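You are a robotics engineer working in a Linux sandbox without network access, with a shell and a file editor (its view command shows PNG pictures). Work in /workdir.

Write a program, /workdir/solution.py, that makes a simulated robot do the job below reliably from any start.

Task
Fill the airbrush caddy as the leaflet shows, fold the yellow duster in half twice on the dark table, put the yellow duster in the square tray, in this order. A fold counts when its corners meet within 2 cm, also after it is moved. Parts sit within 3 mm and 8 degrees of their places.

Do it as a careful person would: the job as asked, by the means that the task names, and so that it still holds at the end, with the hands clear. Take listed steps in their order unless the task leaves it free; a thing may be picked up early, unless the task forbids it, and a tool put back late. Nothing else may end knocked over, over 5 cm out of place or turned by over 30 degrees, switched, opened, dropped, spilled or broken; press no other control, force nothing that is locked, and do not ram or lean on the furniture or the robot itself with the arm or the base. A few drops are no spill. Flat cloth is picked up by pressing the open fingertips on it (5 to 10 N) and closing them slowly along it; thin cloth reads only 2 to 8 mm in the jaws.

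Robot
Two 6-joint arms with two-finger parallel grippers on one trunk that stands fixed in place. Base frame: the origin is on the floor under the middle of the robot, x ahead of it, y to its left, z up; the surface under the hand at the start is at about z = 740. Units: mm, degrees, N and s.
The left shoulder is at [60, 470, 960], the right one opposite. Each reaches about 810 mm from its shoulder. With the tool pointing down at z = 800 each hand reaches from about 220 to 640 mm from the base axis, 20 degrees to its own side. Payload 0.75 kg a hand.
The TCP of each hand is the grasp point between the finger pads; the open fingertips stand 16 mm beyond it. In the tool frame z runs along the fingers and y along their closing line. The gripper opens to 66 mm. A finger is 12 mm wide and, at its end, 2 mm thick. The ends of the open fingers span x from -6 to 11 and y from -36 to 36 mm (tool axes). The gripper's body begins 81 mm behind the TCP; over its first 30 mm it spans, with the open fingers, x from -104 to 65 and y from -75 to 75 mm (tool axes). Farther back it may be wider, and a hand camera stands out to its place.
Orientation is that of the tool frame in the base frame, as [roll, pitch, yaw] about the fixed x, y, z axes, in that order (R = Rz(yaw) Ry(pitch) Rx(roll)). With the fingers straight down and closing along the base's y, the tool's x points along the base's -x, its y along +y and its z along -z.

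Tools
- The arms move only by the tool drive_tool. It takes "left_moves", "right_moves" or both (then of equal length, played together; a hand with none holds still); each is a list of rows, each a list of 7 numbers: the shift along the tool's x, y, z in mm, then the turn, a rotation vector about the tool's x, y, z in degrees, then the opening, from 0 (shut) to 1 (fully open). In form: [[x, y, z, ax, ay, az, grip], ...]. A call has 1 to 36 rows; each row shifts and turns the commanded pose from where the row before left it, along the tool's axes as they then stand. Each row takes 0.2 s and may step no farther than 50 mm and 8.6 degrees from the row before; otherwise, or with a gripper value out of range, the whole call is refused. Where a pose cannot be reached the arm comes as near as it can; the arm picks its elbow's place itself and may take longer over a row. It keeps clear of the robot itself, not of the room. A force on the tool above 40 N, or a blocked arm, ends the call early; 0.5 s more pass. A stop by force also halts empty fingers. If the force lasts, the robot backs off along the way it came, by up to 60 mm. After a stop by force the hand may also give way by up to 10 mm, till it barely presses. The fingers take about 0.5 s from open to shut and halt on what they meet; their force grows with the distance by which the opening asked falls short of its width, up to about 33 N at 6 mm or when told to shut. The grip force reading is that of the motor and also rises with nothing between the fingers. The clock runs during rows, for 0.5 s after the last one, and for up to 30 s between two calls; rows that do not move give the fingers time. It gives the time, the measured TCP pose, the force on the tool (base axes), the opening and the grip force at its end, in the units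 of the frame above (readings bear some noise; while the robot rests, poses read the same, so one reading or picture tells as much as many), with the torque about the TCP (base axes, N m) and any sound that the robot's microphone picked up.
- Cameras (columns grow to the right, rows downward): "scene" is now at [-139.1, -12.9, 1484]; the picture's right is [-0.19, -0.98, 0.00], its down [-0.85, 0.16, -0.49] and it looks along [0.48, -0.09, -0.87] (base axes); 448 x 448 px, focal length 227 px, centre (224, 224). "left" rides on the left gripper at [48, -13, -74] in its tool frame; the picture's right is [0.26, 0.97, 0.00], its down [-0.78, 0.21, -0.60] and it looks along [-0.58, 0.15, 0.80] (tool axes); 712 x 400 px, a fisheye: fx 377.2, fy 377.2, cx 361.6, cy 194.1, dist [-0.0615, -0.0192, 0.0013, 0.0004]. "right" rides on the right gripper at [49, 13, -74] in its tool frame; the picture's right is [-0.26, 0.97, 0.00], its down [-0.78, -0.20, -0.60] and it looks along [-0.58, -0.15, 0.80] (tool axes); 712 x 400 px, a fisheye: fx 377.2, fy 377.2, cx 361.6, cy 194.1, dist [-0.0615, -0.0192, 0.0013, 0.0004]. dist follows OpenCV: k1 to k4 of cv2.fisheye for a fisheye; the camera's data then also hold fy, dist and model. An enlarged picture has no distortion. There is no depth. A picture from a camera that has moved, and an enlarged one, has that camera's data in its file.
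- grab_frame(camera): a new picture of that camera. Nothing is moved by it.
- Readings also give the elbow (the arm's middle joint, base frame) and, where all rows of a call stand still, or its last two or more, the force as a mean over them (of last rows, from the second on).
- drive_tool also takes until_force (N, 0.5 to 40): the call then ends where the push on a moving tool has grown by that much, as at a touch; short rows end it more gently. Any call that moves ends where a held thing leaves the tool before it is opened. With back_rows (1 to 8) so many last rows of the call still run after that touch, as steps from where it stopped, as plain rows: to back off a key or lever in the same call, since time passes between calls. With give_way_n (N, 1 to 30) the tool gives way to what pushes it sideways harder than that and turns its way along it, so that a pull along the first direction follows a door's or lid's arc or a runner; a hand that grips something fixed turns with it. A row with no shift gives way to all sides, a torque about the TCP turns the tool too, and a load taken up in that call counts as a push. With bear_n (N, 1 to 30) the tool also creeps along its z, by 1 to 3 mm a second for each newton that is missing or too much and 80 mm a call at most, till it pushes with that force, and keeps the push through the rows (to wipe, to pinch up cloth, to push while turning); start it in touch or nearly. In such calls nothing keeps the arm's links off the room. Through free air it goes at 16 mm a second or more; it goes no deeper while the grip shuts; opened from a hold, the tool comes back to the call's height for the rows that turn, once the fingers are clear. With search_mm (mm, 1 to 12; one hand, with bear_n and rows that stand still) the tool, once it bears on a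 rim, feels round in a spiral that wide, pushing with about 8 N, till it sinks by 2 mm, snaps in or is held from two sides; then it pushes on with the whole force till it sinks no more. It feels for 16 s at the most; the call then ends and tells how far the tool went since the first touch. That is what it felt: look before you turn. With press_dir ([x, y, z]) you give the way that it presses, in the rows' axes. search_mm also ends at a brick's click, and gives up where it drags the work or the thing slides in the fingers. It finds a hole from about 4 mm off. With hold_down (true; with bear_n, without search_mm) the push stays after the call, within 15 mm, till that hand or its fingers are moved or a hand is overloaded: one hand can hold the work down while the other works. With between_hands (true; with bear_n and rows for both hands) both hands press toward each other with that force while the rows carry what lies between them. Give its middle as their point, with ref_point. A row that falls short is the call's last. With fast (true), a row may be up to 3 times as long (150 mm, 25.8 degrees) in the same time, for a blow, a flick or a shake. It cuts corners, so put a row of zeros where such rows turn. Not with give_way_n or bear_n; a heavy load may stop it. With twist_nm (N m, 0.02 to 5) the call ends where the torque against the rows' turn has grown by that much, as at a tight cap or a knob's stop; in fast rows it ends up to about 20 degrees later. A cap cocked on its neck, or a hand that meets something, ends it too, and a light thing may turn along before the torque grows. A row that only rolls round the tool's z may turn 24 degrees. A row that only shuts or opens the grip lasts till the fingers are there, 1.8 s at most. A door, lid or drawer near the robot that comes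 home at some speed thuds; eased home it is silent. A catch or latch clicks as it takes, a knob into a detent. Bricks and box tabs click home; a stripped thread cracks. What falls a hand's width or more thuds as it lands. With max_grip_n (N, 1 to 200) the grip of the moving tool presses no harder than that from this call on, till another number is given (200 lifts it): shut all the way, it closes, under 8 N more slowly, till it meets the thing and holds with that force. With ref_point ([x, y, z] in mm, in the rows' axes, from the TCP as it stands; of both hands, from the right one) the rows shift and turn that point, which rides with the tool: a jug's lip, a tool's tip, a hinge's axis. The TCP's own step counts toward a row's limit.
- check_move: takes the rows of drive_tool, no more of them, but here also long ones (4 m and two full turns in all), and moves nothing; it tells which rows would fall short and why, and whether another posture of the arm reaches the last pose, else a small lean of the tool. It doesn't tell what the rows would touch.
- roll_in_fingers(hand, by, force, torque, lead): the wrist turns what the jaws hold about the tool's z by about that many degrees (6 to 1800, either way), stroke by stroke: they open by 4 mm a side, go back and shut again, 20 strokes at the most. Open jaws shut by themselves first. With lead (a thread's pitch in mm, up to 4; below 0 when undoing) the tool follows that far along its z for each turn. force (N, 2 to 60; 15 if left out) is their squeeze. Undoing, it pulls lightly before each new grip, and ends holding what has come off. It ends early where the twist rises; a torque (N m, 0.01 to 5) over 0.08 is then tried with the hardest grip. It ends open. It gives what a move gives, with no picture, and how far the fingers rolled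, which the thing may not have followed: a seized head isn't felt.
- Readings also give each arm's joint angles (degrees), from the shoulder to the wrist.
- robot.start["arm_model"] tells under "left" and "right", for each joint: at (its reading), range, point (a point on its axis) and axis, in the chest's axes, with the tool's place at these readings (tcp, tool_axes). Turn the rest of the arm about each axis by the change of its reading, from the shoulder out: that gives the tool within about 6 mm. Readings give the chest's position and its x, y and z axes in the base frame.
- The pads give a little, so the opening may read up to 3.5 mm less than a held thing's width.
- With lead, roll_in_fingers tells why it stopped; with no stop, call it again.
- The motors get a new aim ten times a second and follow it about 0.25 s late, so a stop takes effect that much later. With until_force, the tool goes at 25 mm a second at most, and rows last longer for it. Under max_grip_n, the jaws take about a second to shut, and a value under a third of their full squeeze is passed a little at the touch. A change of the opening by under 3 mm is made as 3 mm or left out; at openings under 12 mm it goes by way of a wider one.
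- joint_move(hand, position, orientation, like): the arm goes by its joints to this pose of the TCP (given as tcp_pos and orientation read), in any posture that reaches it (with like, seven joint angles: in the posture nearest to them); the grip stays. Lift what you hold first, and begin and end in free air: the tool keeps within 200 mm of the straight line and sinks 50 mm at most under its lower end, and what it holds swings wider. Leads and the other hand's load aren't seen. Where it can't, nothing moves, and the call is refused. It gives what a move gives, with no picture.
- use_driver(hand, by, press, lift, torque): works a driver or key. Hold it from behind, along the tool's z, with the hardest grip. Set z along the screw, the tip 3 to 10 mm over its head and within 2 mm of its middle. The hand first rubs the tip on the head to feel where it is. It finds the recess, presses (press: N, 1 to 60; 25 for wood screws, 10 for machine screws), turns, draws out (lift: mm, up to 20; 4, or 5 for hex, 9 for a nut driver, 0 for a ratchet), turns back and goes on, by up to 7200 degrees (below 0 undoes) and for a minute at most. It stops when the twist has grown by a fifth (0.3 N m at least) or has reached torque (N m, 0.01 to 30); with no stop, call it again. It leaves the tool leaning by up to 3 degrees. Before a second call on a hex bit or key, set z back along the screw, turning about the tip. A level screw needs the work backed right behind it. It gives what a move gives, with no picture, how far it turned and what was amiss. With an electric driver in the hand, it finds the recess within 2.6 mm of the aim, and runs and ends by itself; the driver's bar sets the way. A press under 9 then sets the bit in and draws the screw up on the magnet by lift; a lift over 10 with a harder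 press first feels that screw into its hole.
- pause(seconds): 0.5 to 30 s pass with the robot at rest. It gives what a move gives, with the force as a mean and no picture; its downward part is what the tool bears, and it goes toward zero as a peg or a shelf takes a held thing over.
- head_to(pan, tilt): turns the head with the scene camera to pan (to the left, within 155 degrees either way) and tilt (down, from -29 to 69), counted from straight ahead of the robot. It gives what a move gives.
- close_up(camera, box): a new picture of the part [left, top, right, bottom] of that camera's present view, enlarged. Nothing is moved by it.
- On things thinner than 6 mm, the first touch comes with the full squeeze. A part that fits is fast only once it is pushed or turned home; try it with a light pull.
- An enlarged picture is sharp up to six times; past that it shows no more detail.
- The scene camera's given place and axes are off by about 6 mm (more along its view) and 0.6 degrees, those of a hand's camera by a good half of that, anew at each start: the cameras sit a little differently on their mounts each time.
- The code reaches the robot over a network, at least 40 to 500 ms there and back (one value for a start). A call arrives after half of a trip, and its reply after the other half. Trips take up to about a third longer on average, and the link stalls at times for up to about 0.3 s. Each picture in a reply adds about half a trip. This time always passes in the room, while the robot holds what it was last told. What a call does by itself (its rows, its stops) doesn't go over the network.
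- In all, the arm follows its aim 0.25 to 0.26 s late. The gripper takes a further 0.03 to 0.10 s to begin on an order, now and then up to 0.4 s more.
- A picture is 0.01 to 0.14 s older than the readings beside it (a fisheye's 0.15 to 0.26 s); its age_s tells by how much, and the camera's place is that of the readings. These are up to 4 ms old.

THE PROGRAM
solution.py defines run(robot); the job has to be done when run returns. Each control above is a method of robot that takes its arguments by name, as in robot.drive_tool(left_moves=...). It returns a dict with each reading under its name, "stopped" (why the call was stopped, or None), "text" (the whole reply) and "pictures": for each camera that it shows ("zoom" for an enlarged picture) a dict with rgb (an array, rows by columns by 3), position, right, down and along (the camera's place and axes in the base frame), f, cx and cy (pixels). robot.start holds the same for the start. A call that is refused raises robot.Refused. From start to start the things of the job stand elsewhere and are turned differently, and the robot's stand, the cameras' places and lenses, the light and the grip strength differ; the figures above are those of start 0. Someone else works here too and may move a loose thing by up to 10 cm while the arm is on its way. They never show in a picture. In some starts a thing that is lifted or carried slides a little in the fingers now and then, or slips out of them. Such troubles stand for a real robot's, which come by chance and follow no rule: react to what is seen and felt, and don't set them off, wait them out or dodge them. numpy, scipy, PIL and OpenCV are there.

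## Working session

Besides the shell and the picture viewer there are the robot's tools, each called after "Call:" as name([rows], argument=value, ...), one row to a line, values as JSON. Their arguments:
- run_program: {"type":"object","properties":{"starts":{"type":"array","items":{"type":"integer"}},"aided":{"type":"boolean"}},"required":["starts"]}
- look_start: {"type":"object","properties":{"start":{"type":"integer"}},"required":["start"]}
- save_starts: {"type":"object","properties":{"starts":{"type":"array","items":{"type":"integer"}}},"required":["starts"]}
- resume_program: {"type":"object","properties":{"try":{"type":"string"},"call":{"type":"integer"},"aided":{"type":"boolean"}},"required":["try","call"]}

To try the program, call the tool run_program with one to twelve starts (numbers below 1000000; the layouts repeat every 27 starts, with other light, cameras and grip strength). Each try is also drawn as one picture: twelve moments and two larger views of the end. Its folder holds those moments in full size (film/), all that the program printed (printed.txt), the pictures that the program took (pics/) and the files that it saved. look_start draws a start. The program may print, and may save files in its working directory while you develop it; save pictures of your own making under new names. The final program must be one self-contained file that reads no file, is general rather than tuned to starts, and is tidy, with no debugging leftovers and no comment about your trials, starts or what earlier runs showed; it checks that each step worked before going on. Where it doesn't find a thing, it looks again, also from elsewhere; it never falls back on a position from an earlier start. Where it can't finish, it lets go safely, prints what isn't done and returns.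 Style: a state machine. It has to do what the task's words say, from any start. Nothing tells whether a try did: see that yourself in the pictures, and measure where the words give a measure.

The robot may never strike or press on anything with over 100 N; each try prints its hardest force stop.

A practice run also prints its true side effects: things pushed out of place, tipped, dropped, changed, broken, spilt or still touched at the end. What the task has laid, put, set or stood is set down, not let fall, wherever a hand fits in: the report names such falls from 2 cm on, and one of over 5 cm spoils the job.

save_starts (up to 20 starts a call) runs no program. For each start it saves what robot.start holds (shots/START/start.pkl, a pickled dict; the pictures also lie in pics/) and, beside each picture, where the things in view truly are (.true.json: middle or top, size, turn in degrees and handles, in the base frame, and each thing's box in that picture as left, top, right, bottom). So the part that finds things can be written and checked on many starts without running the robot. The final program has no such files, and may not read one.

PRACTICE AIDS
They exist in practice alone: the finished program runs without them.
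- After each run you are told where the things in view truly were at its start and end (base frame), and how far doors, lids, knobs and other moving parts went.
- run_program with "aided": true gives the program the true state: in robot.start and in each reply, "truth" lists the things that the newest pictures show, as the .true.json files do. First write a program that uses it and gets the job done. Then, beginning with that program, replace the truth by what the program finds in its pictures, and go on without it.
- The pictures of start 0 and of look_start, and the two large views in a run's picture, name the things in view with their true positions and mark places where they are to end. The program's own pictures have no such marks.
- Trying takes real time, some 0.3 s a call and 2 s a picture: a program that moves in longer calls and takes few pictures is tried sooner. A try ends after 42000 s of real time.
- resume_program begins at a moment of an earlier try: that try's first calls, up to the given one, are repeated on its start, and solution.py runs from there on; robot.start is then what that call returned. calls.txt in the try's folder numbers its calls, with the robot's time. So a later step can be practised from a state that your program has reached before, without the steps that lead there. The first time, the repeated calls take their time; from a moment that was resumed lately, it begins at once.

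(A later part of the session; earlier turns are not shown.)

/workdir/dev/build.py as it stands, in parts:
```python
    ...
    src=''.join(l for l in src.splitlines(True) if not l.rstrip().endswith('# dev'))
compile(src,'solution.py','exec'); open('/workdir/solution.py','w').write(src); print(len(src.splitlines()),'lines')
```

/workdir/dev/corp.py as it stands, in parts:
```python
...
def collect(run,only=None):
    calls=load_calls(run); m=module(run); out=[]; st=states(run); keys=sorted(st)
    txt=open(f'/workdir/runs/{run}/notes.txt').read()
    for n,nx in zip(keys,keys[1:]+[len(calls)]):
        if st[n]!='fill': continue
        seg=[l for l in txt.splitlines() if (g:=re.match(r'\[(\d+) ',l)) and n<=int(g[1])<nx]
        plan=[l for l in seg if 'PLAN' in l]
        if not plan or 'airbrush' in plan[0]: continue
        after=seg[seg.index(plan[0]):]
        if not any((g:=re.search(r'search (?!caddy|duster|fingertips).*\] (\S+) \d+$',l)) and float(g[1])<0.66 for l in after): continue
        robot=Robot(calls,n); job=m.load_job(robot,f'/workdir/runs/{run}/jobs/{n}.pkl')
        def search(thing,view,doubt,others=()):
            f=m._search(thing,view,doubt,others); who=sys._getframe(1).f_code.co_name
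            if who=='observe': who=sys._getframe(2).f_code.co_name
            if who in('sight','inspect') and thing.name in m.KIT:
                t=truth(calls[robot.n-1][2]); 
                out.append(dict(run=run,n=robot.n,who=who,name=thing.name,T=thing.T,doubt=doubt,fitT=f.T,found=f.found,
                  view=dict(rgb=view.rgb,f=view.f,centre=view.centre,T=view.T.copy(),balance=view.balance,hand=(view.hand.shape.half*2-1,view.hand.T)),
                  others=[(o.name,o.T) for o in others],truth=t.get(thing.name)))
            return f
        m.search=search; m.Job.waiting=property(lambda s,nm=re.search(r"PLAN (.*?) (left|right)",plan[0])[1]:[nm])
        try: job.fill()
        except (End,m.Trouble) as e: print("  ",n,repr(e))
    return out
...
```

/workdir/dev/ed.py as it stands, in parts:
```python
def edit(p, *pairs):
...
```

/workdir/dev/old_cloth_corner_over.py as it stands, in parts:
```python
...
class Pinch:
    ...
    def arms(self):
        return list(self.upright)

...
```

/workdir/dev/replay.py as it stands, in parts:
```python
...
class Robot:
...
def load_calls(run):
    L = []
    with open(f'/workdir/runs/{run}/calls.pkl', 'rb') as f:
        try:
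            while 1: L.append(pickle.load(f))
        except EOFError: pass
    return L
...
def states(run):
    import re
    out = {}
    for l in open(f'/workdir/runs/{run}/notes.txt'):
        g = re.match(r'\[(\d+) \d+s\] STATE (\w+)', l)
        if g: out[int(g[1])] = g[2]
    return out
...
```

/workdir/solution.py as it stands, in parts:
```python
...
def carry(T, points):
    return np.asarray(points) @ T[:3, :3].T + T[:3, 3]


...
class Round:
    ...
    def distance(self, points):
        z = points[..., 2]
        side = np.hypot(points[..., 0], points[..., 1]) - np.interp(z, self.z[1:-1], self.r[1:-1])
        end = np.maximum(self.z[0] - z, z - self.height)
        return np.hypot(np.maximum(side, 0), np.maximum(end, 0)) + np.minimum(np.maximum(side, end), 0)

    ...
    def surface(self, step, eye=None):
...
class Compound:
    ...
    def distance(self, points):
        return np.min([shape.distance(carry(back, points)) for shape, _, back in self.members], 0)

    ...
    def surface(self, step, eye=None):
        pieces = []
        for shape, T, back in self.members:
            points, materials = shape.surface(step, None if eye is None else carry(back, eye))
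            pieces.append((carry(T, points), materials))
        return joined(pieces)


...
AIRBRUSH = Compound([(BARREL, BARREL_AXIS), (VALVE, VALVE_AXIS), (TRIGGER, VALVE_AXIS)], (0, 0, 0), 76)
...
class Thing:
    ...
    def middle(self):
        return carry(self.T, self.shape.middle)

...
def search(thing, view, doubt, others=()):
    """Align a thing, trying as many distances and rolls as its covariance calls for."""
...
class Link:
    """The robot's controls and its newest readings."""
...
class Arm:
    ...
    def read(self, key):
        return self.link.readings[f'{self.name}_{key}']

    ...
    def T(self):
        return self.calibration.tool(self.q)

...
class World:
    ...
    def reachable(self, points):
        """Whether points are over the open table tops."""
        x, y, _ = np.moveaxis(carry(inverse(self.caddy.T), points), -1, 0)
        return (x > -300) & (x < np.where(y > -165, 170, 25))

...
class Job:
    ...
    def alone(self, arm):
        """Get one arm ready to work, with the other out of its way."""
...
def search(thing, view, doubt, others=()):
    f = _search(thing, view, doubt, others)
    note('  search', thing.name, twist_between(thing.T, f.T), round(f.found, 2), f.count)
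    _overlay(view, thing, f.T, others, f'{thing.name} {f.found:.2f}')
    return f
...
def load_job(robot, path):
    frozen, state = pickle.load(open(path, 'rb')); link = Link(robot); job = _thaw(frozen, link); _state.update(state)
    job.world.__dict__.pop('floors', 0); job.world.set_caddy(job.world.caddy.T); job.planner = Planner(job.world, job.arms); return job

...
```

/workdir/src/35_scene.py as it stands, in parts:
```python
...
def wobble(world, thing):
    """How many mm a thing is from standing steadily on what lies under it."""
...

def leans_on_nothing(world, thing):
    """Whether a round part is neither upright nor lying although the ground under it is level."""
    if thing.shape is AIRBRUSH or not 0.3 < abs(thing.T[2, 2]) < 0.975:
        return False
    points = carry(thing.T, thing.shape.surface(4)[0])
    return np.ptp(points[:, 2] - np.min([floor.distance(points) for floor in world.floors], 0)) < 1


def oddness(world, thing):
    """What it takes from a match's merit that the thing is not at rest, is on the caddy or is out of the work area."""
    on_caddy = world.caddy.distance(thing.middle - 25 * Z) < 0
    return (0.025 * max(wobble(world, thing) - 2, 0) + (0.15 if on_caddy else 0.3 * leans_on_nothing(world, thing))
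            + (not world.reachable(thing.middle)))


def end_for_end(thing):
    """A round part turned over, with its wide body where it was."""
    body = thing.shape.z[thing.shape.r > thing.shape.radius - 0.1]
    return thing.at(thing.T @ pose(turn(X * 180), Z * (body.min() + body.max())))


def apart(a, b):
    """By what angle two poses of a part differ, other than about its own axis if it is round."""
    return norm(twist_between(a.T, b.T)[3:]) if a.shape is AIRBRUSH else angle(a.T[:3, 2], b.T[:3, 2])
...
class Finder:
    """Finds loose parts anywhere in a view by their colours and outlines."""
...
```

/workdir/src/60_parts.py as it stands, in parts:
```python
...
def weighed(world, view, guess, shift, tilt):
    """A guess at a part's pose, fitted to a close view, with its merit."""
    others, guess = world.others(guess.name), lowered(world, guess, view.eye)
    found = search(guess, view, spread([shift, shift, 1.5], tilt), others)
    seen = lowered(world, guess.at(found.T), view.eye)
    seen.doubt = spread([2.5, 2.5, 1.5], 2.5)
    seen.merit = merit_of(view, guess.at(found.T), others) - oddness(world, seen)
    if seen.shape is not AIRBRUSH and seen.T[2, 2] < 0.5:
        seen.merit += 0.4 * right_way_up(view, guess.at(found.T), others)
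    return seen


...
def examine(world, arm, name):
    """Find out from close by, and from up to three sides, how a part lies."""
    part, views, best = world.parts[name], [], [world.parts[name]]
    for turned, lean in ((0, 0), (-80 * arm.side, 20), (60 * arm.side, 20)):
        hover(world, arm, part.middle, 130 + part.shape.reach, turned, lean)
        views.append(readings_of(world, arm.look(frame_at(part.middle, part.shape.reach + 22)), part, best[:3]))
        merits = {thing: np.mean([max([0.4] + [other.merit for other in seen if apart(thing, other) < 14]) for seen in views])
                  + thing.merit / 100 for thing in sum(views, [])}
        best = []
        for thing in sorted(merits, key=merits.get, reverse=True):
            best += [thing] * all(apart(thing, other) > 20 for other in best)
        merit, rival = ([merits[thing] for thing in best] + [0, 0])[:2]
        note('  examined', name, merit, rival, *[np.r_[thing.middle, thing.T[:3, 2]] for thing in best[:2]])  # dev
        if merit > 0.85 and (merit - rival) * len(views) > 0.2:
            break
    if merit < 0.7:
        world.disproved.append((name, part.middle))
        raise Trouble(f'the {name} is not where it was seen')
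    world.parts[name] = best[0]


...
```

```bash
cd /workdir; cat src/70_cloth.py
```

```text
# ------------------------------------------------------ handling the duster

TIP = np.array([3.5, 0, Fingers.TIP])       # the middle of the fingertips

# How an edge is held. The fingers are set down `opening` apart and press with `force`, the one behind higher by
# `rise` (open, nearly shut); they shut with `push` against the drag. The edge falls `tab` ahead of them as they open.
Hold = namedtuple('Hold', 'layers opening rise force push tab')
SINGLE, DOUBLE, FOURFOLD = Hold(1, 35, (1.2, 0), 3, 0, 26), Hold(2, 46, (1.6, 1), 4, 2, 30), Hold(4, 44, (1.6, 1), 4, 2, 35)
def probe(*a): pass  # dev
record, seen, _job, _stage = probe, probe, [0], ['']  # dev


def tips_at(rotation, point):
    """Tool poses that have the fingertips at a point, for a rotation or a stack of them."""
    T = np.tile(np.eye(4), rotation.shape[:-2] + (1, 1))
    T[..., :3, :3], T[..., :3, 3] = rotation, point - rotation @ TIP
    return T


def tips(arm):
    return carry(arm.T, TIP)


def at_height(points, height):
    """Points moved to a height over the table."""
    return points * (1, 1, 0) + Z * (TABLE_Z + height)


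class Pinch:
    """One or two hands that hold an edge of the duster, `inset` from its corners. Their fingers close along `ahead`,
    the way that the edge faces. `sides` tells for each hand whether it is to the left (1) or to the right (-1) of
    that, and `cameras` whether its camera is on its outer (1) or inner side (-1). Points are rows, one for each hand."""
    LEANS = np.arange(-48, 49, 4.0)
    GAP, STEEPEST = 5, 14

    def __init__(self, world, hold, sides, cameras, leans, ahead, inset=0):
        self.world, self.hold, self.arms, self.sides = world, hold, list(sides), np.array(list(sides.values()))
        self.cameras, self.leans, self.ahead, self.inset = cameras, np.array(leans, float), ahead, inset
        self.attitudes, self.span = None, 0
        self.onward = Z * 5         # how much farther the hands have to be able to go from a stance

    @property
    def tilt(self):
        return np.arctan2(self.hold.rise[0], self.hold.opening) / RAD

    @property
    def across(self):
        return np.cross(Z, self.ahead)

    @property
    def outward(self):
        return np.outer(self.sides, self.across)

    @property
    def poses(self):
        return np.array([arm.T for arm in self.arms])

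    @property
    def points(self):
        return np.array([tips(arm) for arm in self.arms])

    def stance(self, points, tilt, play):
        """Tool poses with the fingertips at the points: in reach, clear of each other and near to the last ones.
        They may lean sideways, and differ by about `play` from the wished tilt, which puts the wrist ahead."""
        attitudes = np.array(list(itertools.product(self.LEANS, self.LEANS if play else [tilt])))
        rotations = turn(Z * bearing(self.ahead)) @ hinge(Y, attitudes[:, 1]) @ hinge(X, attitudes[:, 0])
        ranked = []
        for index, (arm, point) in enumerate(zip(self.arms, points)):
            poses = tips_at(rotations @ pointing(-90 * self.sides[index] * self.cameras[index]), point)
            cost = (((attitudes - (self.leans[index], tilt)) / (6 * len(self.arms), play or 1)) ** 2).sum(1)
            cost += posture_cost(arm, poses) + posture_cost(arm, shifted(poses, self.onward))
            if self.attitudes is not None:
                cost += (((attitudes - self.attitudes[index]) / 20) ** 2).sum(1)
            order, cloud = np.argsort(cost)[:min(150, np.isfinite(cost).sum())], hand_cloud(arm, max(arm.opening, 10))
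            if len(order):
                gap = self.world.clearance(shifted(poses[order], Z * 6), cloud, off_walls=8)
                cost[order] += np.maximum(8 - gap, 0) ** 2 / 8
                order = order[gap > 2.5]
            ranked.append([(cost[k], attitudes[k], poses[k], carry(poses[k], cloud)) for k in order])
        for choice in sorted(itertools.product(*ranked), key=lambda choice: sum(option[0] for option in choice))[:3000]:
            _, attitudes, poses, clouds = zip(*choice)
            if len(clouds) == 1 or cKDTree(clouds[0]).query(clouds[1], distance_upper_bound=22)[0].min() > 22:
                self.attitudes = np.array(attitudes)
                return np.array(poses)
        raise Trouble('the hands do not reach the duster')

    def through(self, stances, pace=0.4, opening=None, free=True):
        """Take the hands through stances, without a halt between them."""
        tip = pose(position=TIP)
        ways = np.array([self.poses, *stances]).swapaxes(0, 1) @ tip
        twists = np.array([list(map(twist_between, way, way[1:])) for way in ways])
        marks = np.r_[0, np.cumsum(np.maximum(norm(twists[..., :3]) / 45, norm(twists[..., 3:]) / 8).max(0) + 0.01)]
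        shares = np.interp(eased(int(2 + 1.5 * marks[-1] / pace)) * marks[-1], marks, np.arange(len(marks)))
        legs = np.minimum(shares.astype(int), len(stances) - 1)
        routes = [[twisted(way[leg], twist[leg] * (share - leg)) for leg, share in zip(legs, shares)] for way, twist in zip(ways, twists)]
        drive({arm: arm.route(route @ inverse(tip)) for arm, route in zip(self.arms, routes)}, opening, free)
        note('through', self.attitudes.ravel(), *[np.r_[tips(arm) - way[-1, :3, 3], arm.opening] for arm, way in zip(self.arms, ways)])  # dev

    def way_to(self, start, end, turned=0, play=20):
        """Stances from one set of points to another, whose line and the fingers turn by an angle on the way."""
        count = int(max(norm(end - start).max() / 45, abs(turned) / 12)) + 1
        stances, spokes = [], start - start.mean(0)
        rest = end - start.mean(0) - spokes @ turn(Z * turned).T
        for share in np.arange(1, count + 1) / count:
            self.ahead = turn(Z * turned / count) @ self.ahead
            stances.append(self.stance(start.mean(0) + spokes @ turn(Z * turned * share).T + rest * share, 0, play))
        return stances

    def go(self, *waypoints, turned=0, play=20, pace=0.4):
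        """Carry the edge through sets of points; on the last leg the fingers turn by an angle."""
        stops = [self.points, *waypoints]
        self.through([stance for start, end in zip(stops, waypoints)
                      for stance in self.way_to(start, end, turned * (end is waypoints[-1]), play)], pace)
        self.check_hold()

    def settle(self, points, within=2):
        settle(dict(zip(self.arms, points)), TIP, within, 2, 1)

    def check_hold(self):
        if min(arm.opening for arm in self.arms) < 0.4:
            raise Trouble('the duster is not in the fingers')

    def standing(self, T, point, opening):
        """A tool pose, shifted so that the fingertip ahead stands with its inner edge at a point."""
        side = np.sign(T[:3, 1] @ self.ahead)
        T = tips_at(T[:3, :3], point - T[:3, 1] * side * opening / 2)
        sole = carry(T, [(x, side * (opening / 2 + y), Fingers.TIP) for x in (-2, 9) for y in (0, 2)])
        return shifted(T, Z * (point[2] - sole[:, 2].min()))

    def footing(self, edges):
        """Tool poses with the open fingers astride points of the edge, the one ahead just outside of it."""
        opening = self.hold.opening
        middles = at_height(edges + self.ahead * (self.GAP - opening / 2), 2 + self.hold.rise[0] / 2)
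        return np.array([self.standing(T, at_height(edge + self.ahead * self.GAP, 0), opening)
                         for T, edge in zip(self.stance(middles, self.tilt, 0), edges)])

    def edge_in(self, view, edge, within):
        """Where a view shows the edge, on the line along `ahead` through a point that is near to it."""
        offsets = cloth_rim(view, edge, within + 10) - edge
        beyond = (offsets @ self.ahead)[abs(offsets @ self.across) < 9].max(initial=-99)
        if abs(beyond) > within:
            raise Trouble("the duster's edge is not where it was seen")
        return edge + self.ahead * beyond

    def edge_seen(self, arm, edge, outward):
        """Where exactly to take the edge, as the hand camera sees it and, if that is in its view, the corner."""
        edge = at_height(edge, self.hold.layers)
        view, corner = arm.look(frame_at(edge + outward * self.inset / 2, 35 + self.inset / 2)), edge + outward * self.inset
        before = edge  # dev
        if self.inset and view.visible(corner + np.outer((0, 4, 8), self.ahead + outward), []).all():
            corner = cloth_corner(view, corner, self.ahead + outward, 22)
            edge = edge + outward * ((corner - edge) @ outward - self.inset)
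        edge = self.edge_in(view, edge, 30)
        mark(view, 'edge', [before, edge, edge + outward * self.inset]); note('edge', arm.name, edge - before)  # dev
        return edge

    def take(self, corners):
        """Pinch the edge and lift it a little. Gives the points at which it was taken."""
        edges, self.onward = corners - self.outward * self.inset, Z * 35
        footing = self.footing(edges)
        for arm, T in zip(self.arms, shifted(footing, -footing[:, :3, 2] * 40)):
            travel(self.world, arm, T, arm.WIDEST)
        edges = np.array([self.edge_seen(*each) for each in zip(self.arms, edges, self.outward)])
        over = shifted(self.footing(edges), Z * (8 + self.hold.layers))
        self.through([shifted(over, Z)], 0.3, self.hold.opening)
        for arm, T in zip(self.arms, over):
            arm.settle(T, TIP, tries=0)
        self.settle((over @ np.r_[TIP, 1])[:, :3], 1.2)
        self.leans, self.span = self.attitudes[:, 0], norm(edges[0] - edges[-1])
        record(_job[0], f'{_stage[0]} before', dict(edges=edges, set=dict(lean=self.leans[0])))  # dev
        self.scoop(at_height(edges + self.ahead * self.GAP, 0))
        self.through([shifted(self.poses, Z * 20)], 0.15, 0, False)
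        self.onward = Z * 5
        self.check_hold()
        return edges

    def press(self, poses, force):
        """Set the fingertips down at poses and press them on."""
        drive({arm: np.vstack([arm.route(straight(arm.T, T, count=3)), arm.pushing([T], -Z * force)])
               for arm, T in zip(self.arms, poses)}, free=False, max_grip_n=200)
        note('press', *[np.r_[tips(arm) - carry(T, TIP), arm.read('wrist_force')] for arm, T in zip(self.arms, poses)])  # dev

    def shutting(self, arm, start, widths):
        """The poses of a hand whose finger ahead goes the whole way while the jaws shut. It tilts so that both
        fingertips stay down, as far as the arm's joints allow."""
        rises = np.interp(widths, (12, self.hold.opening), self.hold.rise[::-1])
        tilts = np.clip(np.arctan2(rises, np.maximum(widths, 1)) / RAD, self.tilt, self.STEEPEST) - self.tilt
        for most in np.linspace(tilts[-1], 0, 6):
            poses = np.array([self.standing(pose(turn(self.across * min(tilt, most))) @ arm.T,
                                            start - self.ahead * (self.hold.opening - max(width, 3)), width)
                              for width, tilt in zip(widths, tilts)])
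            if (arm.margin(arm.calibration.joints(poses)) > (0, 0.5, 1, 0, 7, 0)).all():
                break
        note('tilts', self.tilt, most, arm.calibration.joints(poses)[[0, -1]].round().ravel())  # dev
        return poses

    def scoop(self, starts):
        """Press the fingertips down and close them slowly, so that the one ahead raises the edge."""
        hold, row = self.hold, 0
        widths = np.r_[np.linspace(hold.opening, 0, int(hold.opening / 3.3) + 1), 0, 0]
        ways = np.array([self.shutting(arm, start, widths) for arm, start in zip(self.arms, starts)])
        for _ in range(3):
            self.press(ways[:, row], hold.force)
            routes = {arm: arm.pushing(way[row + 1:], -Z * hold.force - self.ahead * hold.push) for arm, way in zip(self.arms, ways)}
            if not drive(routes, widths[row + 1:], free=False, expect_stop=True):
                break
            row = min(np.argmax(widths < min(arm.opening for arm in self.arms) + 1), len(widths) - 2)
        note('closed', *[np.r_[tips(arm) - carry(way[-1], TIP), arm.read('wrist_force'), arm.opening, arm.read('grasp_force')] for arm, way in zip(self.arms, ways)])  # dev

    def left_behind(self, head, edge):
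        """Whether some of the cloth still lies where the edge has been taken from."""
        view = head.glance(frame_at(edge - self.ahead * 30, 90))
        offsets = cloth_rim(view, edge, 120) - edge
        inward = -(offsets @ self.ahead)[abs(offsets @ self.outward[0] - 25) < 22].max(initial=-120)
        mark(view, 'under', [edge, edge - self.ahead * inward]); note('under', inward); record(_job[0], '2 taken', dict(under=inward))  # dev
        return inward < 55

    def corners_near(self, corners):
        """The corners that lie ahead, as far as the hand cameras show them. One on the outer side of its hand
        sees only the edge next to the corner."""
        corners = corners.copy()
        for index, (arm, outward, camera) in enumerate(zip(self.arms, self.outward, self.cameras)):
            spot = corners[index] - outward * 70 * (camera > 0)
            view = arm.look(frame_at(spot, 35))
            before = corners[index].copy()  # dev
            with suppress(Trouble):
                corners[index] += (self.edge_in(view, spot, 22) if camera > 0 else cloth_corner(view, spot, self.ahead + outward, 25)) - spot
            mark(view, 'corner', [spot, spot + corners[index] - before]); note('corner', arm.name, corners[index], corners[index] - before)  # dev
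        return corners

    def over(self, corners, short, height):
        """Where the fingertips are when the held corners are a little short of others, with the edge just taut."""
        points = at_height(corners - self.outward * self.inset - self.ahead * (self.hold.tab + short), height)
        return points.mean(0) + unit(points - points.mean(0)) * (self.span + 4) / 2

    def face(self, corners):
        """Turn `ahead` square to the line of two corners."""
        if len(corners) > 1:
            self.ahead = unit(np.cross(self.sides @ corners, Z))

    def lay_on(self, corners, radius, lead, drop, allowance):
        """Bring the held corners over the ones that lie ahead and let them go from the height `drop`.
        The layers do not slide on each other, so where the corners end is decided on the way down: the hands
        keep `lead` ahead of a slope of 45 degrees, and are off by `allowance` for the way that the corners fall.
        Gives the points at which the fingers opened."""
        thickness, tab = 4 * self.hold.layers, self.hold.tab
        self.face(corners)
        self.go(self.over(corners + allowance, radius - tab, radius - tab + 2),
                self.over(corners + allowance, 90 - lead, thickness + 85), play=12, pace=0.3)
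        corners = self.corners_near(corners)
        self.face(corners)
        self.onward = self.ahead * 24 + Z * 10
        for height in (66, 40):
            goals = self.over(corners + allowance, height - lead, thickness + height)
            self.go(goals, play=8, pace=0.12)
            if height > 50:
                self.settle(goals)
        goals = self.over(corners + allowance, 4.5, thickness + drop)
        self.go(goals + Z * 3 - self.ahead * 2, play=8, pace=0.15)
        self.settle(goals)
        probe('laid', self.arms, dict(corners=corners, goals=goals, attitudes=self.attitudes))  # dev
        self.let_go()
        return goals

    def let_go(self):
        """Open the finger ahead, so that the edge falls that way."""
        widths = np.linspace(0, 44, 4)[1:]
        along = Z * abs(self.poses[:, 2:3, 1]) + self.ahead * 0.6
        ways = [np.array([shifted(T, way * (width - 4) / 2) for width in widths]) for T, way in zip(self.poses, along)]
        drive({arm: arm.route(way) for arm, way in zip(self.arms, ways)}, widths, False)
        self.onward = Z * 5
        self.through([shifted(self.poses, Z * 18)], 0.2)

    def smooth(self, points):
        """Stroke out the ridge that the fingers have left in the edge: set them down astride of it and open them."""
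        widths, points = np.linspace(43, Arm.WIDEST, 8), at_height(points, 3)
        record(_job[0], '2 left')  # dev
        self.through(self.way_to(self.points, at_height(points, 45), 90, play=6), opening=widths[0])
        poses = np.array([self.standing(T, point + self.ahead * widths[0] / 2, widths[0])
                          for T, point in zip(self.stance(points, 0, 0), points)])
        self.through([shifted(poses, Z * 9)], 0.2)
        self.press(poses, 2)
        drive({arm: arm.pushing([T] * len(widths), -Z * 2) for arm, T in zip(self.arms, poses)}, widths, False)
        self.through([shifted(self.poses, Z * 22)], 0.2)

    def leave(self):
        up = self.points + Z * 30
        aside = up + Z * 30 + [Y * 70 * arm.side for arm in self.arms]
        self.through(self.way_to(self.points, up, play=8) + self.way_to(up, aside, play=8))


def trailing_corners(head, edge, ahead, width, height):
    """The right and the left corner of an edge that has been laid down, as far as the scene camera shows them."""
    view = head.glance(frame_at(at_height(edge, 0), width / 2 + 50))
    outwards = np.outer((-1, 1), np.cross(Z, ahead))
    corners = at_height(edge + outwards * width / 2, height)
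    for index, outward in enumerate(outwards):
        before = corners[index].copy()  # dev
        with suppress(Trouble):
            corners[index] = cloth_corner(view, corners[index], ahead + outward, 55)
        mark(view, 'corner', [before, corners[index]]); note('corner', 'head', corners[index], corners[index] - before)  # dev
    return corners


def fold_once(world, head, left, right):
    """Take the duster up by its near edge, turn it, lay half of it down and the other half on that."""
    duster, hang = world.duster, 238
    length, width = norm(duster.span), duster.width
    pinch = Pinch(world, SINGLE, {left: -1, right: 1}, (1, -1), (20, 4), unit(duster.span), 44)
    pinch.take(duster.corners[[3, 0]])

    edge = np.array([max(world.table_edge + 12 + width / 2, 422),
                     np.clip(-160, world.tray.middle[1] + 141, world.board_edge - 8 - length / 2), 0])
    spokes, turned = np.outer((-1, 1), X) * pinch.span / 2, wrap(-90 - bearing(pinch.ahead))
    high = at_height(edge - Y * 15, length)
    pinch.go(at_height(pinch.points, 110), high - X * 40 + Y * 60 + spokes @ turn(-Z * turned).T, high + spokes, turned=turned)
    way = [(5, hang), (45, hang - 22), (57, hang - 32), (length / 2 + 8, hang - length / 2 + 6)]
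    pinch.go(*[at_height(edge + Y * behind + spokes, height) for behind, height in way], pace=0.3)
    record(_job[0], '1 half down')  # dev
    pinch.lay_on(trailing_corners(head, edge, -Y, width, 1), length / 2, lead=16, drop=20, allowance=np.array([(3, 13, 0), (3, 4, 0)]))
    pinch.leave()


def fold_again(world, head, right):
    """Take the halved duster up by the middle of its near end, draw it out flat over the table's edge, and lay the
    held half on the other. Where the lower layer stays down, the upper one is only put back."""
    duster, hang, towing = world.duster, 243, 100
    length = norm(duster.span)
    pinch = Pinch(world, DOUBLE, {right: 1}, (-1,), (-4,), unit(duster.span), 56)
    taken = pinch.take(duster.corners[:1])
    pinch.go(at_height(taken - pinch.ahead * 76, 60), play=8, pace=0.25)
    if pinch.left_behind(head, taken[0]):
        pinch.go(at_height(taken - pinch.ahead * DOUBLE.tab, 18), play=8, pace=0.25)
        pinch.let_go()
        pinch.smooth(taken - pinch.ahead * 18)
        pinch.leave()
        return

    y = max(taken[0, 1], world.tray.middle[1] + 215)
    before, edge = np.array([[world.table_edge - 42, y, 0]]), np.array([[max(world.table_edge + 35, 335), y, 0]])
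    pinch.go(at_height(pinch.points, 130), at_height(before, length + 15), turned=wrap(180 - bearing(pinch.ahead)), pace=0.35)
    pinch.go(at_height(before, towing), at_height(edge + X * (hang + 48 - towing), towing), pace=0.3)
    record(_job[0], '2 towed')  # dev
    pinch.go(at_height(edge + X * (length / 2 + 8), hang - length / 2 + 6), pace=0.3)
    record(_job[0], '2 half down')  # dev
    crease, corner = trailing_corners(head, edge[0] + X * 15, -X, duster.width, 3)
    pinch.ahead = towards(180 + np.clip(bearing(corner - crease) + 90, -14, 5))
    laid = pinch.lay_on(corner[None], length / 2, lead=21, drop=16, allowance=np.array([5, -1, 0]))
    pinch.smooth(laid + pinch.ahead * 15)
    pinch.leave()


def take_by_fold(pinch, edge):
    """Take the folded duster. Where it is bunched in the jaws its layers would shift, so it is taken anew."""
    for _ in range(3):
        edge = pinch.take(edge)
        if pinch.arms[0].opening < 5.3:
            return
        pinch.through([shifted(pinch.poses, -Z * 11)], 0.15, 0, False)
        pinch.let_go()
    pinch.take(edge)


def stow(world, right):
    """Take the folded duster by its last fold, swing it round and draw it into the tray."""
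    tray, duster = world.tray, world.duster
    pinch = Pinch(world, FOURFOLD, {right: -1}, (1,), (0,), -unit(duster.span))
    take_by_fold(pinch, duster.edge_near(duster.corners.mean(0), pinch.ahead)[None])
    turned = (bearing(tray.T[:3, 0]) - bearing(pinch.ahead) + 45) % 90 - 135
    radius, ahead = norm(duster.span) / 2 - FOURFOLD.tab + 4, pinch.ahead
    for third in (1, 2, 3):
        spoke = turn(Z * turned * third / 3) @ ahead * (radius + 12 + 10 * third)
        pinch.go(at_height(duster.middle + spoke, 24 + 6 * third)[None], turned=turned / 3, pace=0.25)
    goal = at_height(tray.middle + pinch.ahead * radius, Tray.FLOOR + 16)[None]
    pinch.go(at_height(goal - pinch.ahead * 40, 42), pace=0.3)
    pinch.go(goal, play=12, pace=0.25)
    record(_job[0], '3 laid')  # dev
    pinch.let_go()
    pinch.leave()
```

```bash
cd /workdir/dev; python - <<'EOF'
from ed import edit
edit('35_scene.py',
(("def leans_on_nothing(world, thing):","def end_for_end"),
'''def oddness(world, thing):
    """What it takes from a match's merit that the thing is not at rest, is on the caddy or is out of the work area."""
    return (0.025 * max(wobble(world, thing) - 2, 0) + 0.15 * (world.caddy.distance(thing.middle - 25 * Z) < 0)
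            + (not world.reachable(thing.middle)))


def leans_on_nothing(world, thing):
    """Whether a round part is neither upright nor lying although the ground under it is level and has no holes."""
    if thing.shape is AIRBRUSH or not 0.3 < abs(thing.T[2, 2]) < 0.975 or world.caddy.distance(thing.middle - 25 * Z) < 0:
        return False
    points = carry(thing.T, thing.shape.surface(4)[0])
    return np.ptp(points[:, 2] - np.min([floor.distance(points) for floor in world.floors], 0)) < 1


'''))
edit('60_parts.py',("others) - oddness(world, seen)\n","others) - oddness(world, seen) - 0.3 * leans_on_nothing(world, seen)\n"))
EOF
python build.py util c11 v; cat > e43.py <<'EOF'
"""Replay examine() of old runs with the present code."""
import sys,re,types,numpy as np
from replay import *
def newmod():
    m=types.ModuleType('m'); exec(compile(open('/workdir/solution.py').read(),'new','exec'),m.__dict__)
    m.search=m._search; m.Link.call=m._call; m.Finder.find=m._find; m.save_job=lambda *a:None; return m
for run in sys.argv[2:]:
    calls=load_calls(run); m=newmod(); st=states(run); txt=open(f'/workdir/runs/{run}/notes.txt').read().splitlines(); keys=sorted(st)
    for n,nx in zip(keys,keys[1:]+[9999]):
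        ex=[l for l in txt if (g:=re.match(r'\[(\d+) ',l)) and n<int(g[1])<=nx and 'examined' in l and sys.argv[1] in l]
        if st[n]!='fill' or not ex: continue
        name=re.search(r'examined (\D+) ',ex[0])[1]; print(run,'OLD',ex[-1][:150],len(ex))
        m.note=lambda *a:print('   NEW',*[np.round(x,2) if not isinstance(x,str) else x for x in a]) if 'examined' in a[0] else None
        job=m.load_job(Robot(calls,n),f'/workdir/runs/{run}/jobs/{n}.pkl')
        try: m.examine(job.world,job.alone(job.arms[int(job.world.parts[name].middle[1]<-120)]),name)
        except (End,m.Trouble) as e: print('   ',repr(e))
        break
EOF
(python e43.py "large colour" 040_start6105 042_start6537 036_start4679 041_start6461 > /tmp/a.log &) ; python e43.py brass 043_start1710 040_start5949 041_start6300 040_start6099; sleep 20; cat /tmp/a.log
```

```text
2956 lines
043_start1710 OLD [179 409s]   examined brass hose coupler 0.93 0.71 [504.98  73.93 755.76  -0.3    0.19   0.93] [500.49  77.03 755.04  -0.01  -0.01   1.  ] 1
   NEW   examined brass hose coupler 0.71 0.63 [500.49  77.03 755.04  -0.01  -0.01   1.  ] [504.98  73.93 755.76  -0.3    0.19   0.93]
   NEW   examined brass hose coupler 0.76 0.62 [499.28  77.42 755.07   0.02  -0.03   1.  ] [504.98  73.93 755.76  -0.3    0.19   0.93]
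   NEW   examined brass hose coupler 0.8 0.58 [498.72  78.4  755.08   0.03  -0.03   1.  ] [500.77  77.71 748.73   0.9   -0.41   0.15]
040_start5949 OLD [34 95s]   examined brass hose coupler 0.96 0.66 [514.63  70.98 755.75  -0.31   0.21   0.93] [509.85  74.48 755.05  -0.02  -0.01   1.  ] 1
   NEW   examined brass hose coupler 0.66 0.66 [509.85  74.48 755.05  -0.02  -0.01   1.  ] [514.63  70.98 755.75  -0.31   0.21   0.93]
   NEW   examined brass hose coupler 0.79 0.53 [508.41  75.23 755.08   0.02  -0.03   1.  ] [514.63  70.98 755.75  -0.31   0.21   0.93]
   NEW   examined brass hose coupler 0.82 0.49 [508.41  75.23 755.08   0.02  -0.03   1.  ] [514.63  70.98 755.75  -0.31   0.21   0.93]
041_start6300 OLD [38 98s]   examined brass hose coupler 0.96 0.63 [509.98  69.22 755.77  -0.31   0.21   0.93] [516.39  83.33 747.27   0.14   0.99   0.02] 1
   NEW   examined brass hose coupler 0.66 0.63 [509.98  69.22 755.77  -0.31   0.21   0.93] [516.39  83.33 747.27   0.14   0.99   0.02]
   NEW   examined brass hose coupler 0.72 0.66 [503.79  73.34 755.08   0.02  -0.03   1.  ] [509.98  69.22 755.77  -0.31   0.21   0.93]
   NEW   examined brass hose coupler 0.8 0.57 [503.7   73.3  755.08   0.02  -0.03   1.  ] [509.98  69.22 755.77  -0.31   0.21   0.93]
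040_start6099 OLD [69 184s]   examined brass hose coupler 0.99 0.79 [515.97 -76.4  755.05   0.02   0.     1.  ] [521.29 -79.65 755.78  -0.35   0.23   0.91] 2
   NEW   examined brass hose coupler 0.99 0.8 [515.97 -76.4  755.05   0.02   0.     1.  ] [521.74 -80.81 747.64   0.79  -0.61  -0.05]
   NEW   examined brass hose coupler 0.99 0.75 [515.97 -76.4  755.05   0.02   0.     1.  ] [518.05 -85.04 747.46   0.08  -1.    -0.04]
```

```bash
cd /workdir/dev; sleep 10; cat /tmp/a.log; grep -h "examined large" ../runs/0[34]*/notes.txt | awk '{gsub(/[][]/," "); if (($14>0.3 && $14<0.97)) print}' | head; grep -l "examined large colour cup.* 0\.9[0-4]\] " ../runs/0*/notes.txt | tail; grep -h examined ../runs/0[234]*/notes.txt | awk '{for(i=1;i<=NF;i++) if ($i ~ /^[01]\.[0-9]+$/) {print int($i*20)/20; break}}' | sort -n | uniq -c | tr '\n' ' '
```

```text
     15 0.4       1 0.45       6 0.5       2 0.55       2 0.6       2 0.7       9 0.75       6 0.8       7 0.85      14 0.9      33 0.95      40 1      26 1.05      12 1.1       4 1.15       3 1.25       2 1.3       8 1.35       2 1.4       2 1.45       5 1.5       6 1.55       3 1.6       4 1.65 
```

```bash
cd /workdir/dev; grep "examined.* 0\.\(5[5-9]\|6[0-9]\|7[0-4]\) " ../runs/0[234]*/notes.txt | grep -v "examined [a-z ]* \(1\.\|0\.[89]\|0\.7[5-9]\)" | sed 's/.*runs.//' | cut -c1-170; grep -H "examined large" ../runs/0*/notes.txt | grep -v "6773" | sed 's/.*runs.//' | cut -c1-170 | tail -12; grep -H "PLAN large" ../runs/040_start6105/notes.txt ../runs/041_start6461/notes.txt | cut -c1-200
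```

```text
036_start4616/notes.txt:[26 93s]   examined small colour cup 0.7 0.69 [ 620.37 -267.53  749.41    0.06    0.99   -0.15] [ 613.41 -256.89  748.81    1.      0.03   -0.05]
043_start1710/notes.txt:[484 968s]   examined brass hose coupler 0.4 0.4 [741.3  805.08 755.24   0.64   0.01   0.77] [754.45 821.84 748.07   0.73   0.67   0.09]
043_start1710/notes.txt:[486 973s]   examined brass hose coupler 0.4 0.4 [734.91 817.47 755.54   0.57   0.01   0.82] [754.45 821.84 748.07   0.73   0.67   0.09]
043_start1710/notes.txt:[488 978s]   examined brass hose coupler 0.4 0.4 [734.91 817.47 755.54   0.57   0.01   0.82] [756.41 817.65 747.35   0.95  -0.3   -0.03]
043_start1710/notes.txt:[515 1014s]   examined brass hose coupler 0.64 0.63 [466.01  94.07 747.64   0.06   1.    -0.05] [468.59 101.76 747.56   1.    -0.06  -0.05]
043_start1710/notes.txt:[556 1100s]   examined brass hose coupler 0.74 0.71 [676.76 378.05 747.05  -0.09  -1.     0.  ] [677.85 372.25 755.76  -0.33   0.22   0.92]
043_start1710/notes.txt:[558 1107s]   examined brass hose coupler 0.58 0.56 [676.76 378.05 747.05  -0.09  -1.     0.  ] [677.85 372.25 755.76  -0.33   0.22   0.92]
043_start1710/notes.txt:[598 1193s]   examined brass hose coupler 0.4 0.4 [575.44 -71.06 755.53   0.58  -0.04   0.82] [560.82 -79.53 747.65   0.81  -0.59   0.06]
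043_start1710/notes.txt:[657 1299s]   examined brass hose coupler 0.63 0.57 [343.33  90.95 748.14  -0.06   0.99   0.1 ] [351.58  99.13 747.61  -1.    -0.01  -0.05]
043_start1710/notes.txt:[659 1307s]   examined brass hose coupler 0.59 0.52 [343.33  90.95 748.14  -0.06   0.99   0.1 ] [351.58  99.13 747.61  -1.    -0.01  -0.05]
043_start1710/notes.txt:[719 1407s]   examined brass hose coupler 0.4 0.4 [482.88  70.45 749.61   0.02  -0.98  -0.21] [488.83  70.3  747.62   0.74   0.67  -0.05]
043_start1710/notes.txt:[721 1414s]   examined brass hose coupler 0.4 0.4 [482.88  70.45 749.61   0.02  -0.98  -0.21] [488.83  70.3  747.62   0.74   0.67  -0.05]
043_start1710/notes.txt:[723 1424s]   examined brass hose coupler 0.4 0.4 [482.88  70.45 749.61   0.02  -0.98  -0.21] [488.83  70.3  747.62   0.74   0.67  -0.05]
043_start1710/notes.txt:[750 1462s]   examined brass hose coupler 0.4 0.4 [489.24  67.43 748.47   0.96   0.25  -0.12] [493.63  63.19 747.61   0.69  -0.72   0.05]
043_start1710/notes.txt:[752 1470s]   examined brass hose coupler 0.4 0.4 [489.24  67.43 748.47   0.96   0.25  -0.12] [493.63  63.19 747.61   0.69  -0.72   0.05]
026_start3039/notes.txt:[85 214s]   examined large colour cup 1.16 0.9 [317.69  16.11 753.01  -1.    -0.01  -0.  ] [321.75  19.33 757.21  -0.16  -0.21   0.96]
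026_start3047/notes.txt:[112 266s]   examined large colour cup 1.19 0.96 [500.81   5.22 753.75  -0.03  -1.     0.07] [500.92   8.64 753.48   0.03   1.    -0.06]
028_start2237/notes.txt:[41 158s]   examined large colour cup 1.14 1.09 [500.55  -1.15 753.76  -0.04  -1.     0.07] [500.79   2.27 753.5    0.04   1.    -0.06]
028_start2237/notes.txt:[43 164s]   examined large colour cup 1.02 1.0 [500.55  -1.15 753.76  -0.04  -1.     0.07] [500.79   2.27 753.5    0.04   1.    -0.06]
028_start2237/notes.txt:[45 173s]   examined large colour cup 1.12 0.94 [500.51  -1.97 753.73  -0.04  -1.     0.07] [500.79   2.27 753.5    0.04   1.    -0.06]
028_start2237/notes.txt:[73 273s]   examined large colour cup 1.17 1.1 [500.65  -0.96 753.78  -0.04  -1.     0.07] [500.86   2.48 753.51   0.04   1.    -0.06]
028_start2237/notes.txt:[75 280s]   examined large colour cup 1.05 1.02 [500.65  -0.96 753.78  -0.04  -1.     0.07] [500.86   2.48 753.51   0.04   1.    -0.06]
028_start2237/notes.txt:[77 289s]   examined large colour cup 1.14 1.03 [500.16  -2.3  753.77  -0.04  -1.     0.07] [500.86   2.48 753.51   0.04   1.    -0.06]
```

```bash
cd /workdir/dev; sed -i 's/    if merit < 0.7:\n        world.disproved/XX/' ../src/60_parts.py; python - <<'EOF'
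from ed import edit
edit('60_parts.py',("    if merit < 0.7:\n        world.disproved","    if merit < 0.66:\n        world.disproved"))
EOF
cat an20.py; for r in 040 041 042; do python an20.py $r "" | grep -v "^==" | sed 's/.*| L /L /' ; done
```

```text
from an9 import *
for pat in sys.argv[1].split(','):
  for d in runs(pat):
    R=recs(d); L=open(d+'/notes.txt').read().split('\n')
    if not R: print(d[-14:],'none'); continue
    P=R[0]['P']; out=[]; a=0
    f=lambda k:P[k[:-1]][int(k[-1])] if k[-1].isdigit() and k[:-1] in P and isinstance(P[k[:-1]],tuple) else P[k]
    for r in R:
        c=r['c']; t=r['tag']
        if c is None: continue
        if t=='half': out.append(f"half n{v((c[2]-c[1])[:2])} f{v((c[3]-c[0])[:2])}")
        if t=='2 before': e=r['extra']['edges'][0]; out.append(f"e{v((e-c[1])[:2])}")
        if t=='3 laid':
            y=r['T'][1][:3,1]; a=np.arctan2(y[1],y[0]); a=(a+np.pi)%np.pi-np.pi
        Rm=np.array([[np.cos(a),np.sin(a)],[-np.sin(a),np.cos(a)]]); g=lambda k:v(Rm@(c[k]-c[0])[:2])
        if t=='3 laid': out.append(f"tip{v(Rm@(r['tips'][1]-c[0])[:2])} j{r['jaws'][1]}")
        if t in('2 left','quarter','stowed','rumpled'):
            o=f"{t.split()[-1][0].upper()} {g(3)}{g(1)}{g(2)} ALL {np.linalg.norm(c[:,None]-c,axis=-1).max():.0f}"
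            if not out or o!=out[-1]: out.append(o)
    print('==',d[-4:],*[f'{k}={f(k)}' for k in sys.argv[2].split(',') if k],*dict.fromkeys([l.split('] ',1)[1][8:60] for l in L if ('TROUBLE' in l and 'fill' not in l) or 'CRASH' in l])); print('   ',' | '.join(out))
L (13,3)(2,7)(4,10) ALL 13 | Q (13,3)(1,5)(3,3) ALL 13 | tip(97,52) j3.3 | S (11,3)(2,6)(3,8) ALL 11
L (17,-18)(15,-5)(11,-2) ALL 25 | Q (16,-20)(13,-5)(12,-13) ALL 26 | tip(107,61) j3.0
L (13,2)(7,4)(9,18) ALL 20 | Q (13,2)(9,-1)(9,12) ALL 16 | Q (13,2)(9,-1)(9,11) ALL 15
L (12,3)(4,4)(7,7) ALL 12 | Q (12,4)(4,4)(9,1) ALL 13 | tip(89,56) j3.4 | S (7,1)(2,2)(6,1) ALL 7
L (13,4)(-3,2)(0,13) ALL 16 | Q (12,3)(-3,-1)(-2,6) ALL 16 | tip(79,73) j3.4 | S (10,7)(-5,2)(-7,12) ALL 18
L (13,3)(0,3)(3,4) ALL 13 | Q (13,3)(1,1)(5,0) ALL 13 | Q (13,3)(1,0)(6,-1) ALL 13 | Q (13,3)(1,1)(5,-1) ALL 13
L (14,1)(17,-15)(19,-5) ALL 23 | Q (14,2)(15,-12)(22,-11) ALL 28 | tip(88,74) j3.4 | S (12,6)(22,-13)(22,-9) ALL 26
L (17,-21)(22,-11)(15,-8) ALL 27 | Q (18,-21)(25,-14)(18,-17) ALL 29 | Q (16,-21)(24,-15)(17,-18) ALL 28 | Q (16,-22)(23,-16)(17,-19) ALL 28
L (13,3)(2,5)(6,6) ALL 13 | Q (13,3)(3,2)(7,1) ALL 13 | tip(97,68) j3.6 | S (13,4)(2,2)(6,4) ALL 14
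L (12,4)(1,1)(2,4) ALL 13 | Q (12,4)(0,1)(2,-1) ALL 13 | tip(101,56) j3.1 | S (13,5)(-0,1)(3,0) ALL 14
L (14,0)(8,1)(5,14) ALL 17 | Q (15,1)(32,-3)(12,6) ALL 34 | tip(93,77) j3.2 | S (10,5)(27,-5)(9,5) ALL 27
L (13,3)(1,4)(4,5) ALL 13 | Q (13,4)(0,1)(3,2) ALL 14 | tip(108,61) j5.6 | S (13,6)(1,-1)(15,-7) ALL 17
L (12,3)(3,8)(7,8) ALL 12 | Q (12,3)(4,4)(9,3) ALL 12 | tip(111,60) j6.5 | S (14,3)(18,3)(28,1) ALL 28
L (14,2)(13,7)(8,20) ALL 22 | Q (13,2)(15,5)(10,7) ALL 16 | tip(97,60) j3.1 | S (12,3)(15,2)(14,6) ALL 15
L (13,2)(2,10)(7,9) ALL 14 | Q (13,2)(1,12)(6,6) ALL 16 | tip(90,63) j3.2 | S (15,2)(1,13)(2,14) ALL 18
L (15,3)(0,15)(8,13) ALL 19 | Q (15,2)(-1,9)(6,10) ALL 17 | tip(94,62) j3.0 | S (15,2)(-0,9)(6,14) ALL 17
L (13,5)(2,15)(5,15) ALL 17 | Q (13,6)(0,6)(3,10) ALL 14 | tip(72,81) j3.2 | S (4,11)(3,1)(1,10) ALL 12
L (18,-1)(5,6)(1,28) ALL 34 | Q (17,0)(6,4)(1,22) ALL 27 | tip(90,58) j2.9 | S (13,1)(7,2)(3,16) ALL 18
L (13,6)(1,8)(5,13) ALL 14 | Q (14,6)(2,4)(6,7) ALL 15 | tip(100,73) j3.4 | S (9,8)(1,5)(4,12) ALL 13
L (13,5)(-6,5)(-5,25) ALL 27 | Q (13,4)(-6,3)(-7,16) ALL 24 | tip(86,69) j3.4 | S (9,9)(-9,4)(-10,17) ALL 21
L (14,3)(10,5)(10,27) ALL 29 | Q (14,2)(10,2)(8,17) ALL 19 | tip(101,60) j3.2 | S (12,3)(12,2)(13,15) ALL 20
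L (13,3)(8,4)(8,13) ALL 16 | Q (13,3)(8,0)(8,4) ALL 13 | tip(106,57) j3.3 | S (11,2)(6,2)(5,10) ALL 12
L (13,3)(3,5)(2,11) ALL 14 | Q (14,2)(4,0)(3,0) ALL 14 | tip(70,80) j3.3 | S (3,11)(2,-2)(-3,-1) ALL 14
L (18,-18)(5,8)(2,18) ALL 39 | Q (19,-17)(1,12)(-6,13) ALL 39 | tip(95,48) j3.1 | S (9,-23)(1,14)(-8,14) ALL 41
L (11,5)(11,1)(14,10) ALL 18 | Q (11,4)(12,-4)(19,-4) ALL 20 | tip(104,63) j3.9 | S (3,6)(21,1)(26,2) ALL 26
L (28,-2)(8,-5)(5,0) ALL 28 | Q (27,-2)(8,-9)(6,-9) ALL 27 | Q (28,1)(9,-10)(13,-11) ALL 28 | tip(94,60) j2.9 | S (14,5)(9,-10)(15,-8) ALL 17
L (11,3)(14,-2)(13,2) ALL 14 | Q (10,4)(14,-6)(15,-5) ALL 16 | tip(103,74) j3.0 | S (12,5)(18,-3)(19,2) ALL 19
L (14,2)(9,-4)(10,11) ALL 15 | Q (14,3)(10,-7)(12,4) ALL 14 | tip(105,67) j3.2 | S (15,3)(14,-4)(27,-1) ALL 27
L (13,3)(10,-4)(10,3) ALL 13 | Q (13,4)(10,-3)(13,-3) ALL 14 | tip(83,78) j3.2 | S (-0,12)(8,-3)(8,2) ALL 17
L (24,-8)(11,-6)(6,2) ALL 25 | Q (25,-7)(13,-10)(8,-8) ALL 26 | tip(111,36) j2.9 | S (12,-2)(17,-10)(15,-10) ALL 20
L (5,11)(11,-3)(23,-2) ALL 23 | Q (5,11)(12,-4)(25,-7) ALL 27 | tip(95,67) j3.4 | S (1,13)(15,-3)(26,-4) ALL 30
L (11,6)(11,0)(13,8) ALL 16 | Q (11,7)(12,2)(17,2) ALL 17 | tip(93,68) j3.6 | S (12,6)(16,-1)(22,1) ALL 22
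L (15,3)(12,-3)(8,12) ALL 16 | Q (15,4)(13,-5)(9,7) ALL 16 | tip(94,71) j5.1 | S (13,6)(14,-3)(17,7) ALL 19
L (10,6)(14,-1)(14,4) ALL 15 | Q (10,6)(13,2)(15,0) ALL 15 | tip(94,79) j3.9 | S (10,8)(15,1)(15,4) ALL 16
L (12,4)(17,-2)(17,13) ALL 22 | Q (12,4)(20,-6)(20,6) ALL 21 | tip(104,62) j3.3 | S (6,7)(17,-5)(17,6) ALL 18
L (13,4)(11,3)(15,6) ALL 17 | Q (12,4)(11,3)(16,1) ALL 16 | tip(91,61) j3.8 | S (3,10)(11,0)(17,2) ALL 18
```

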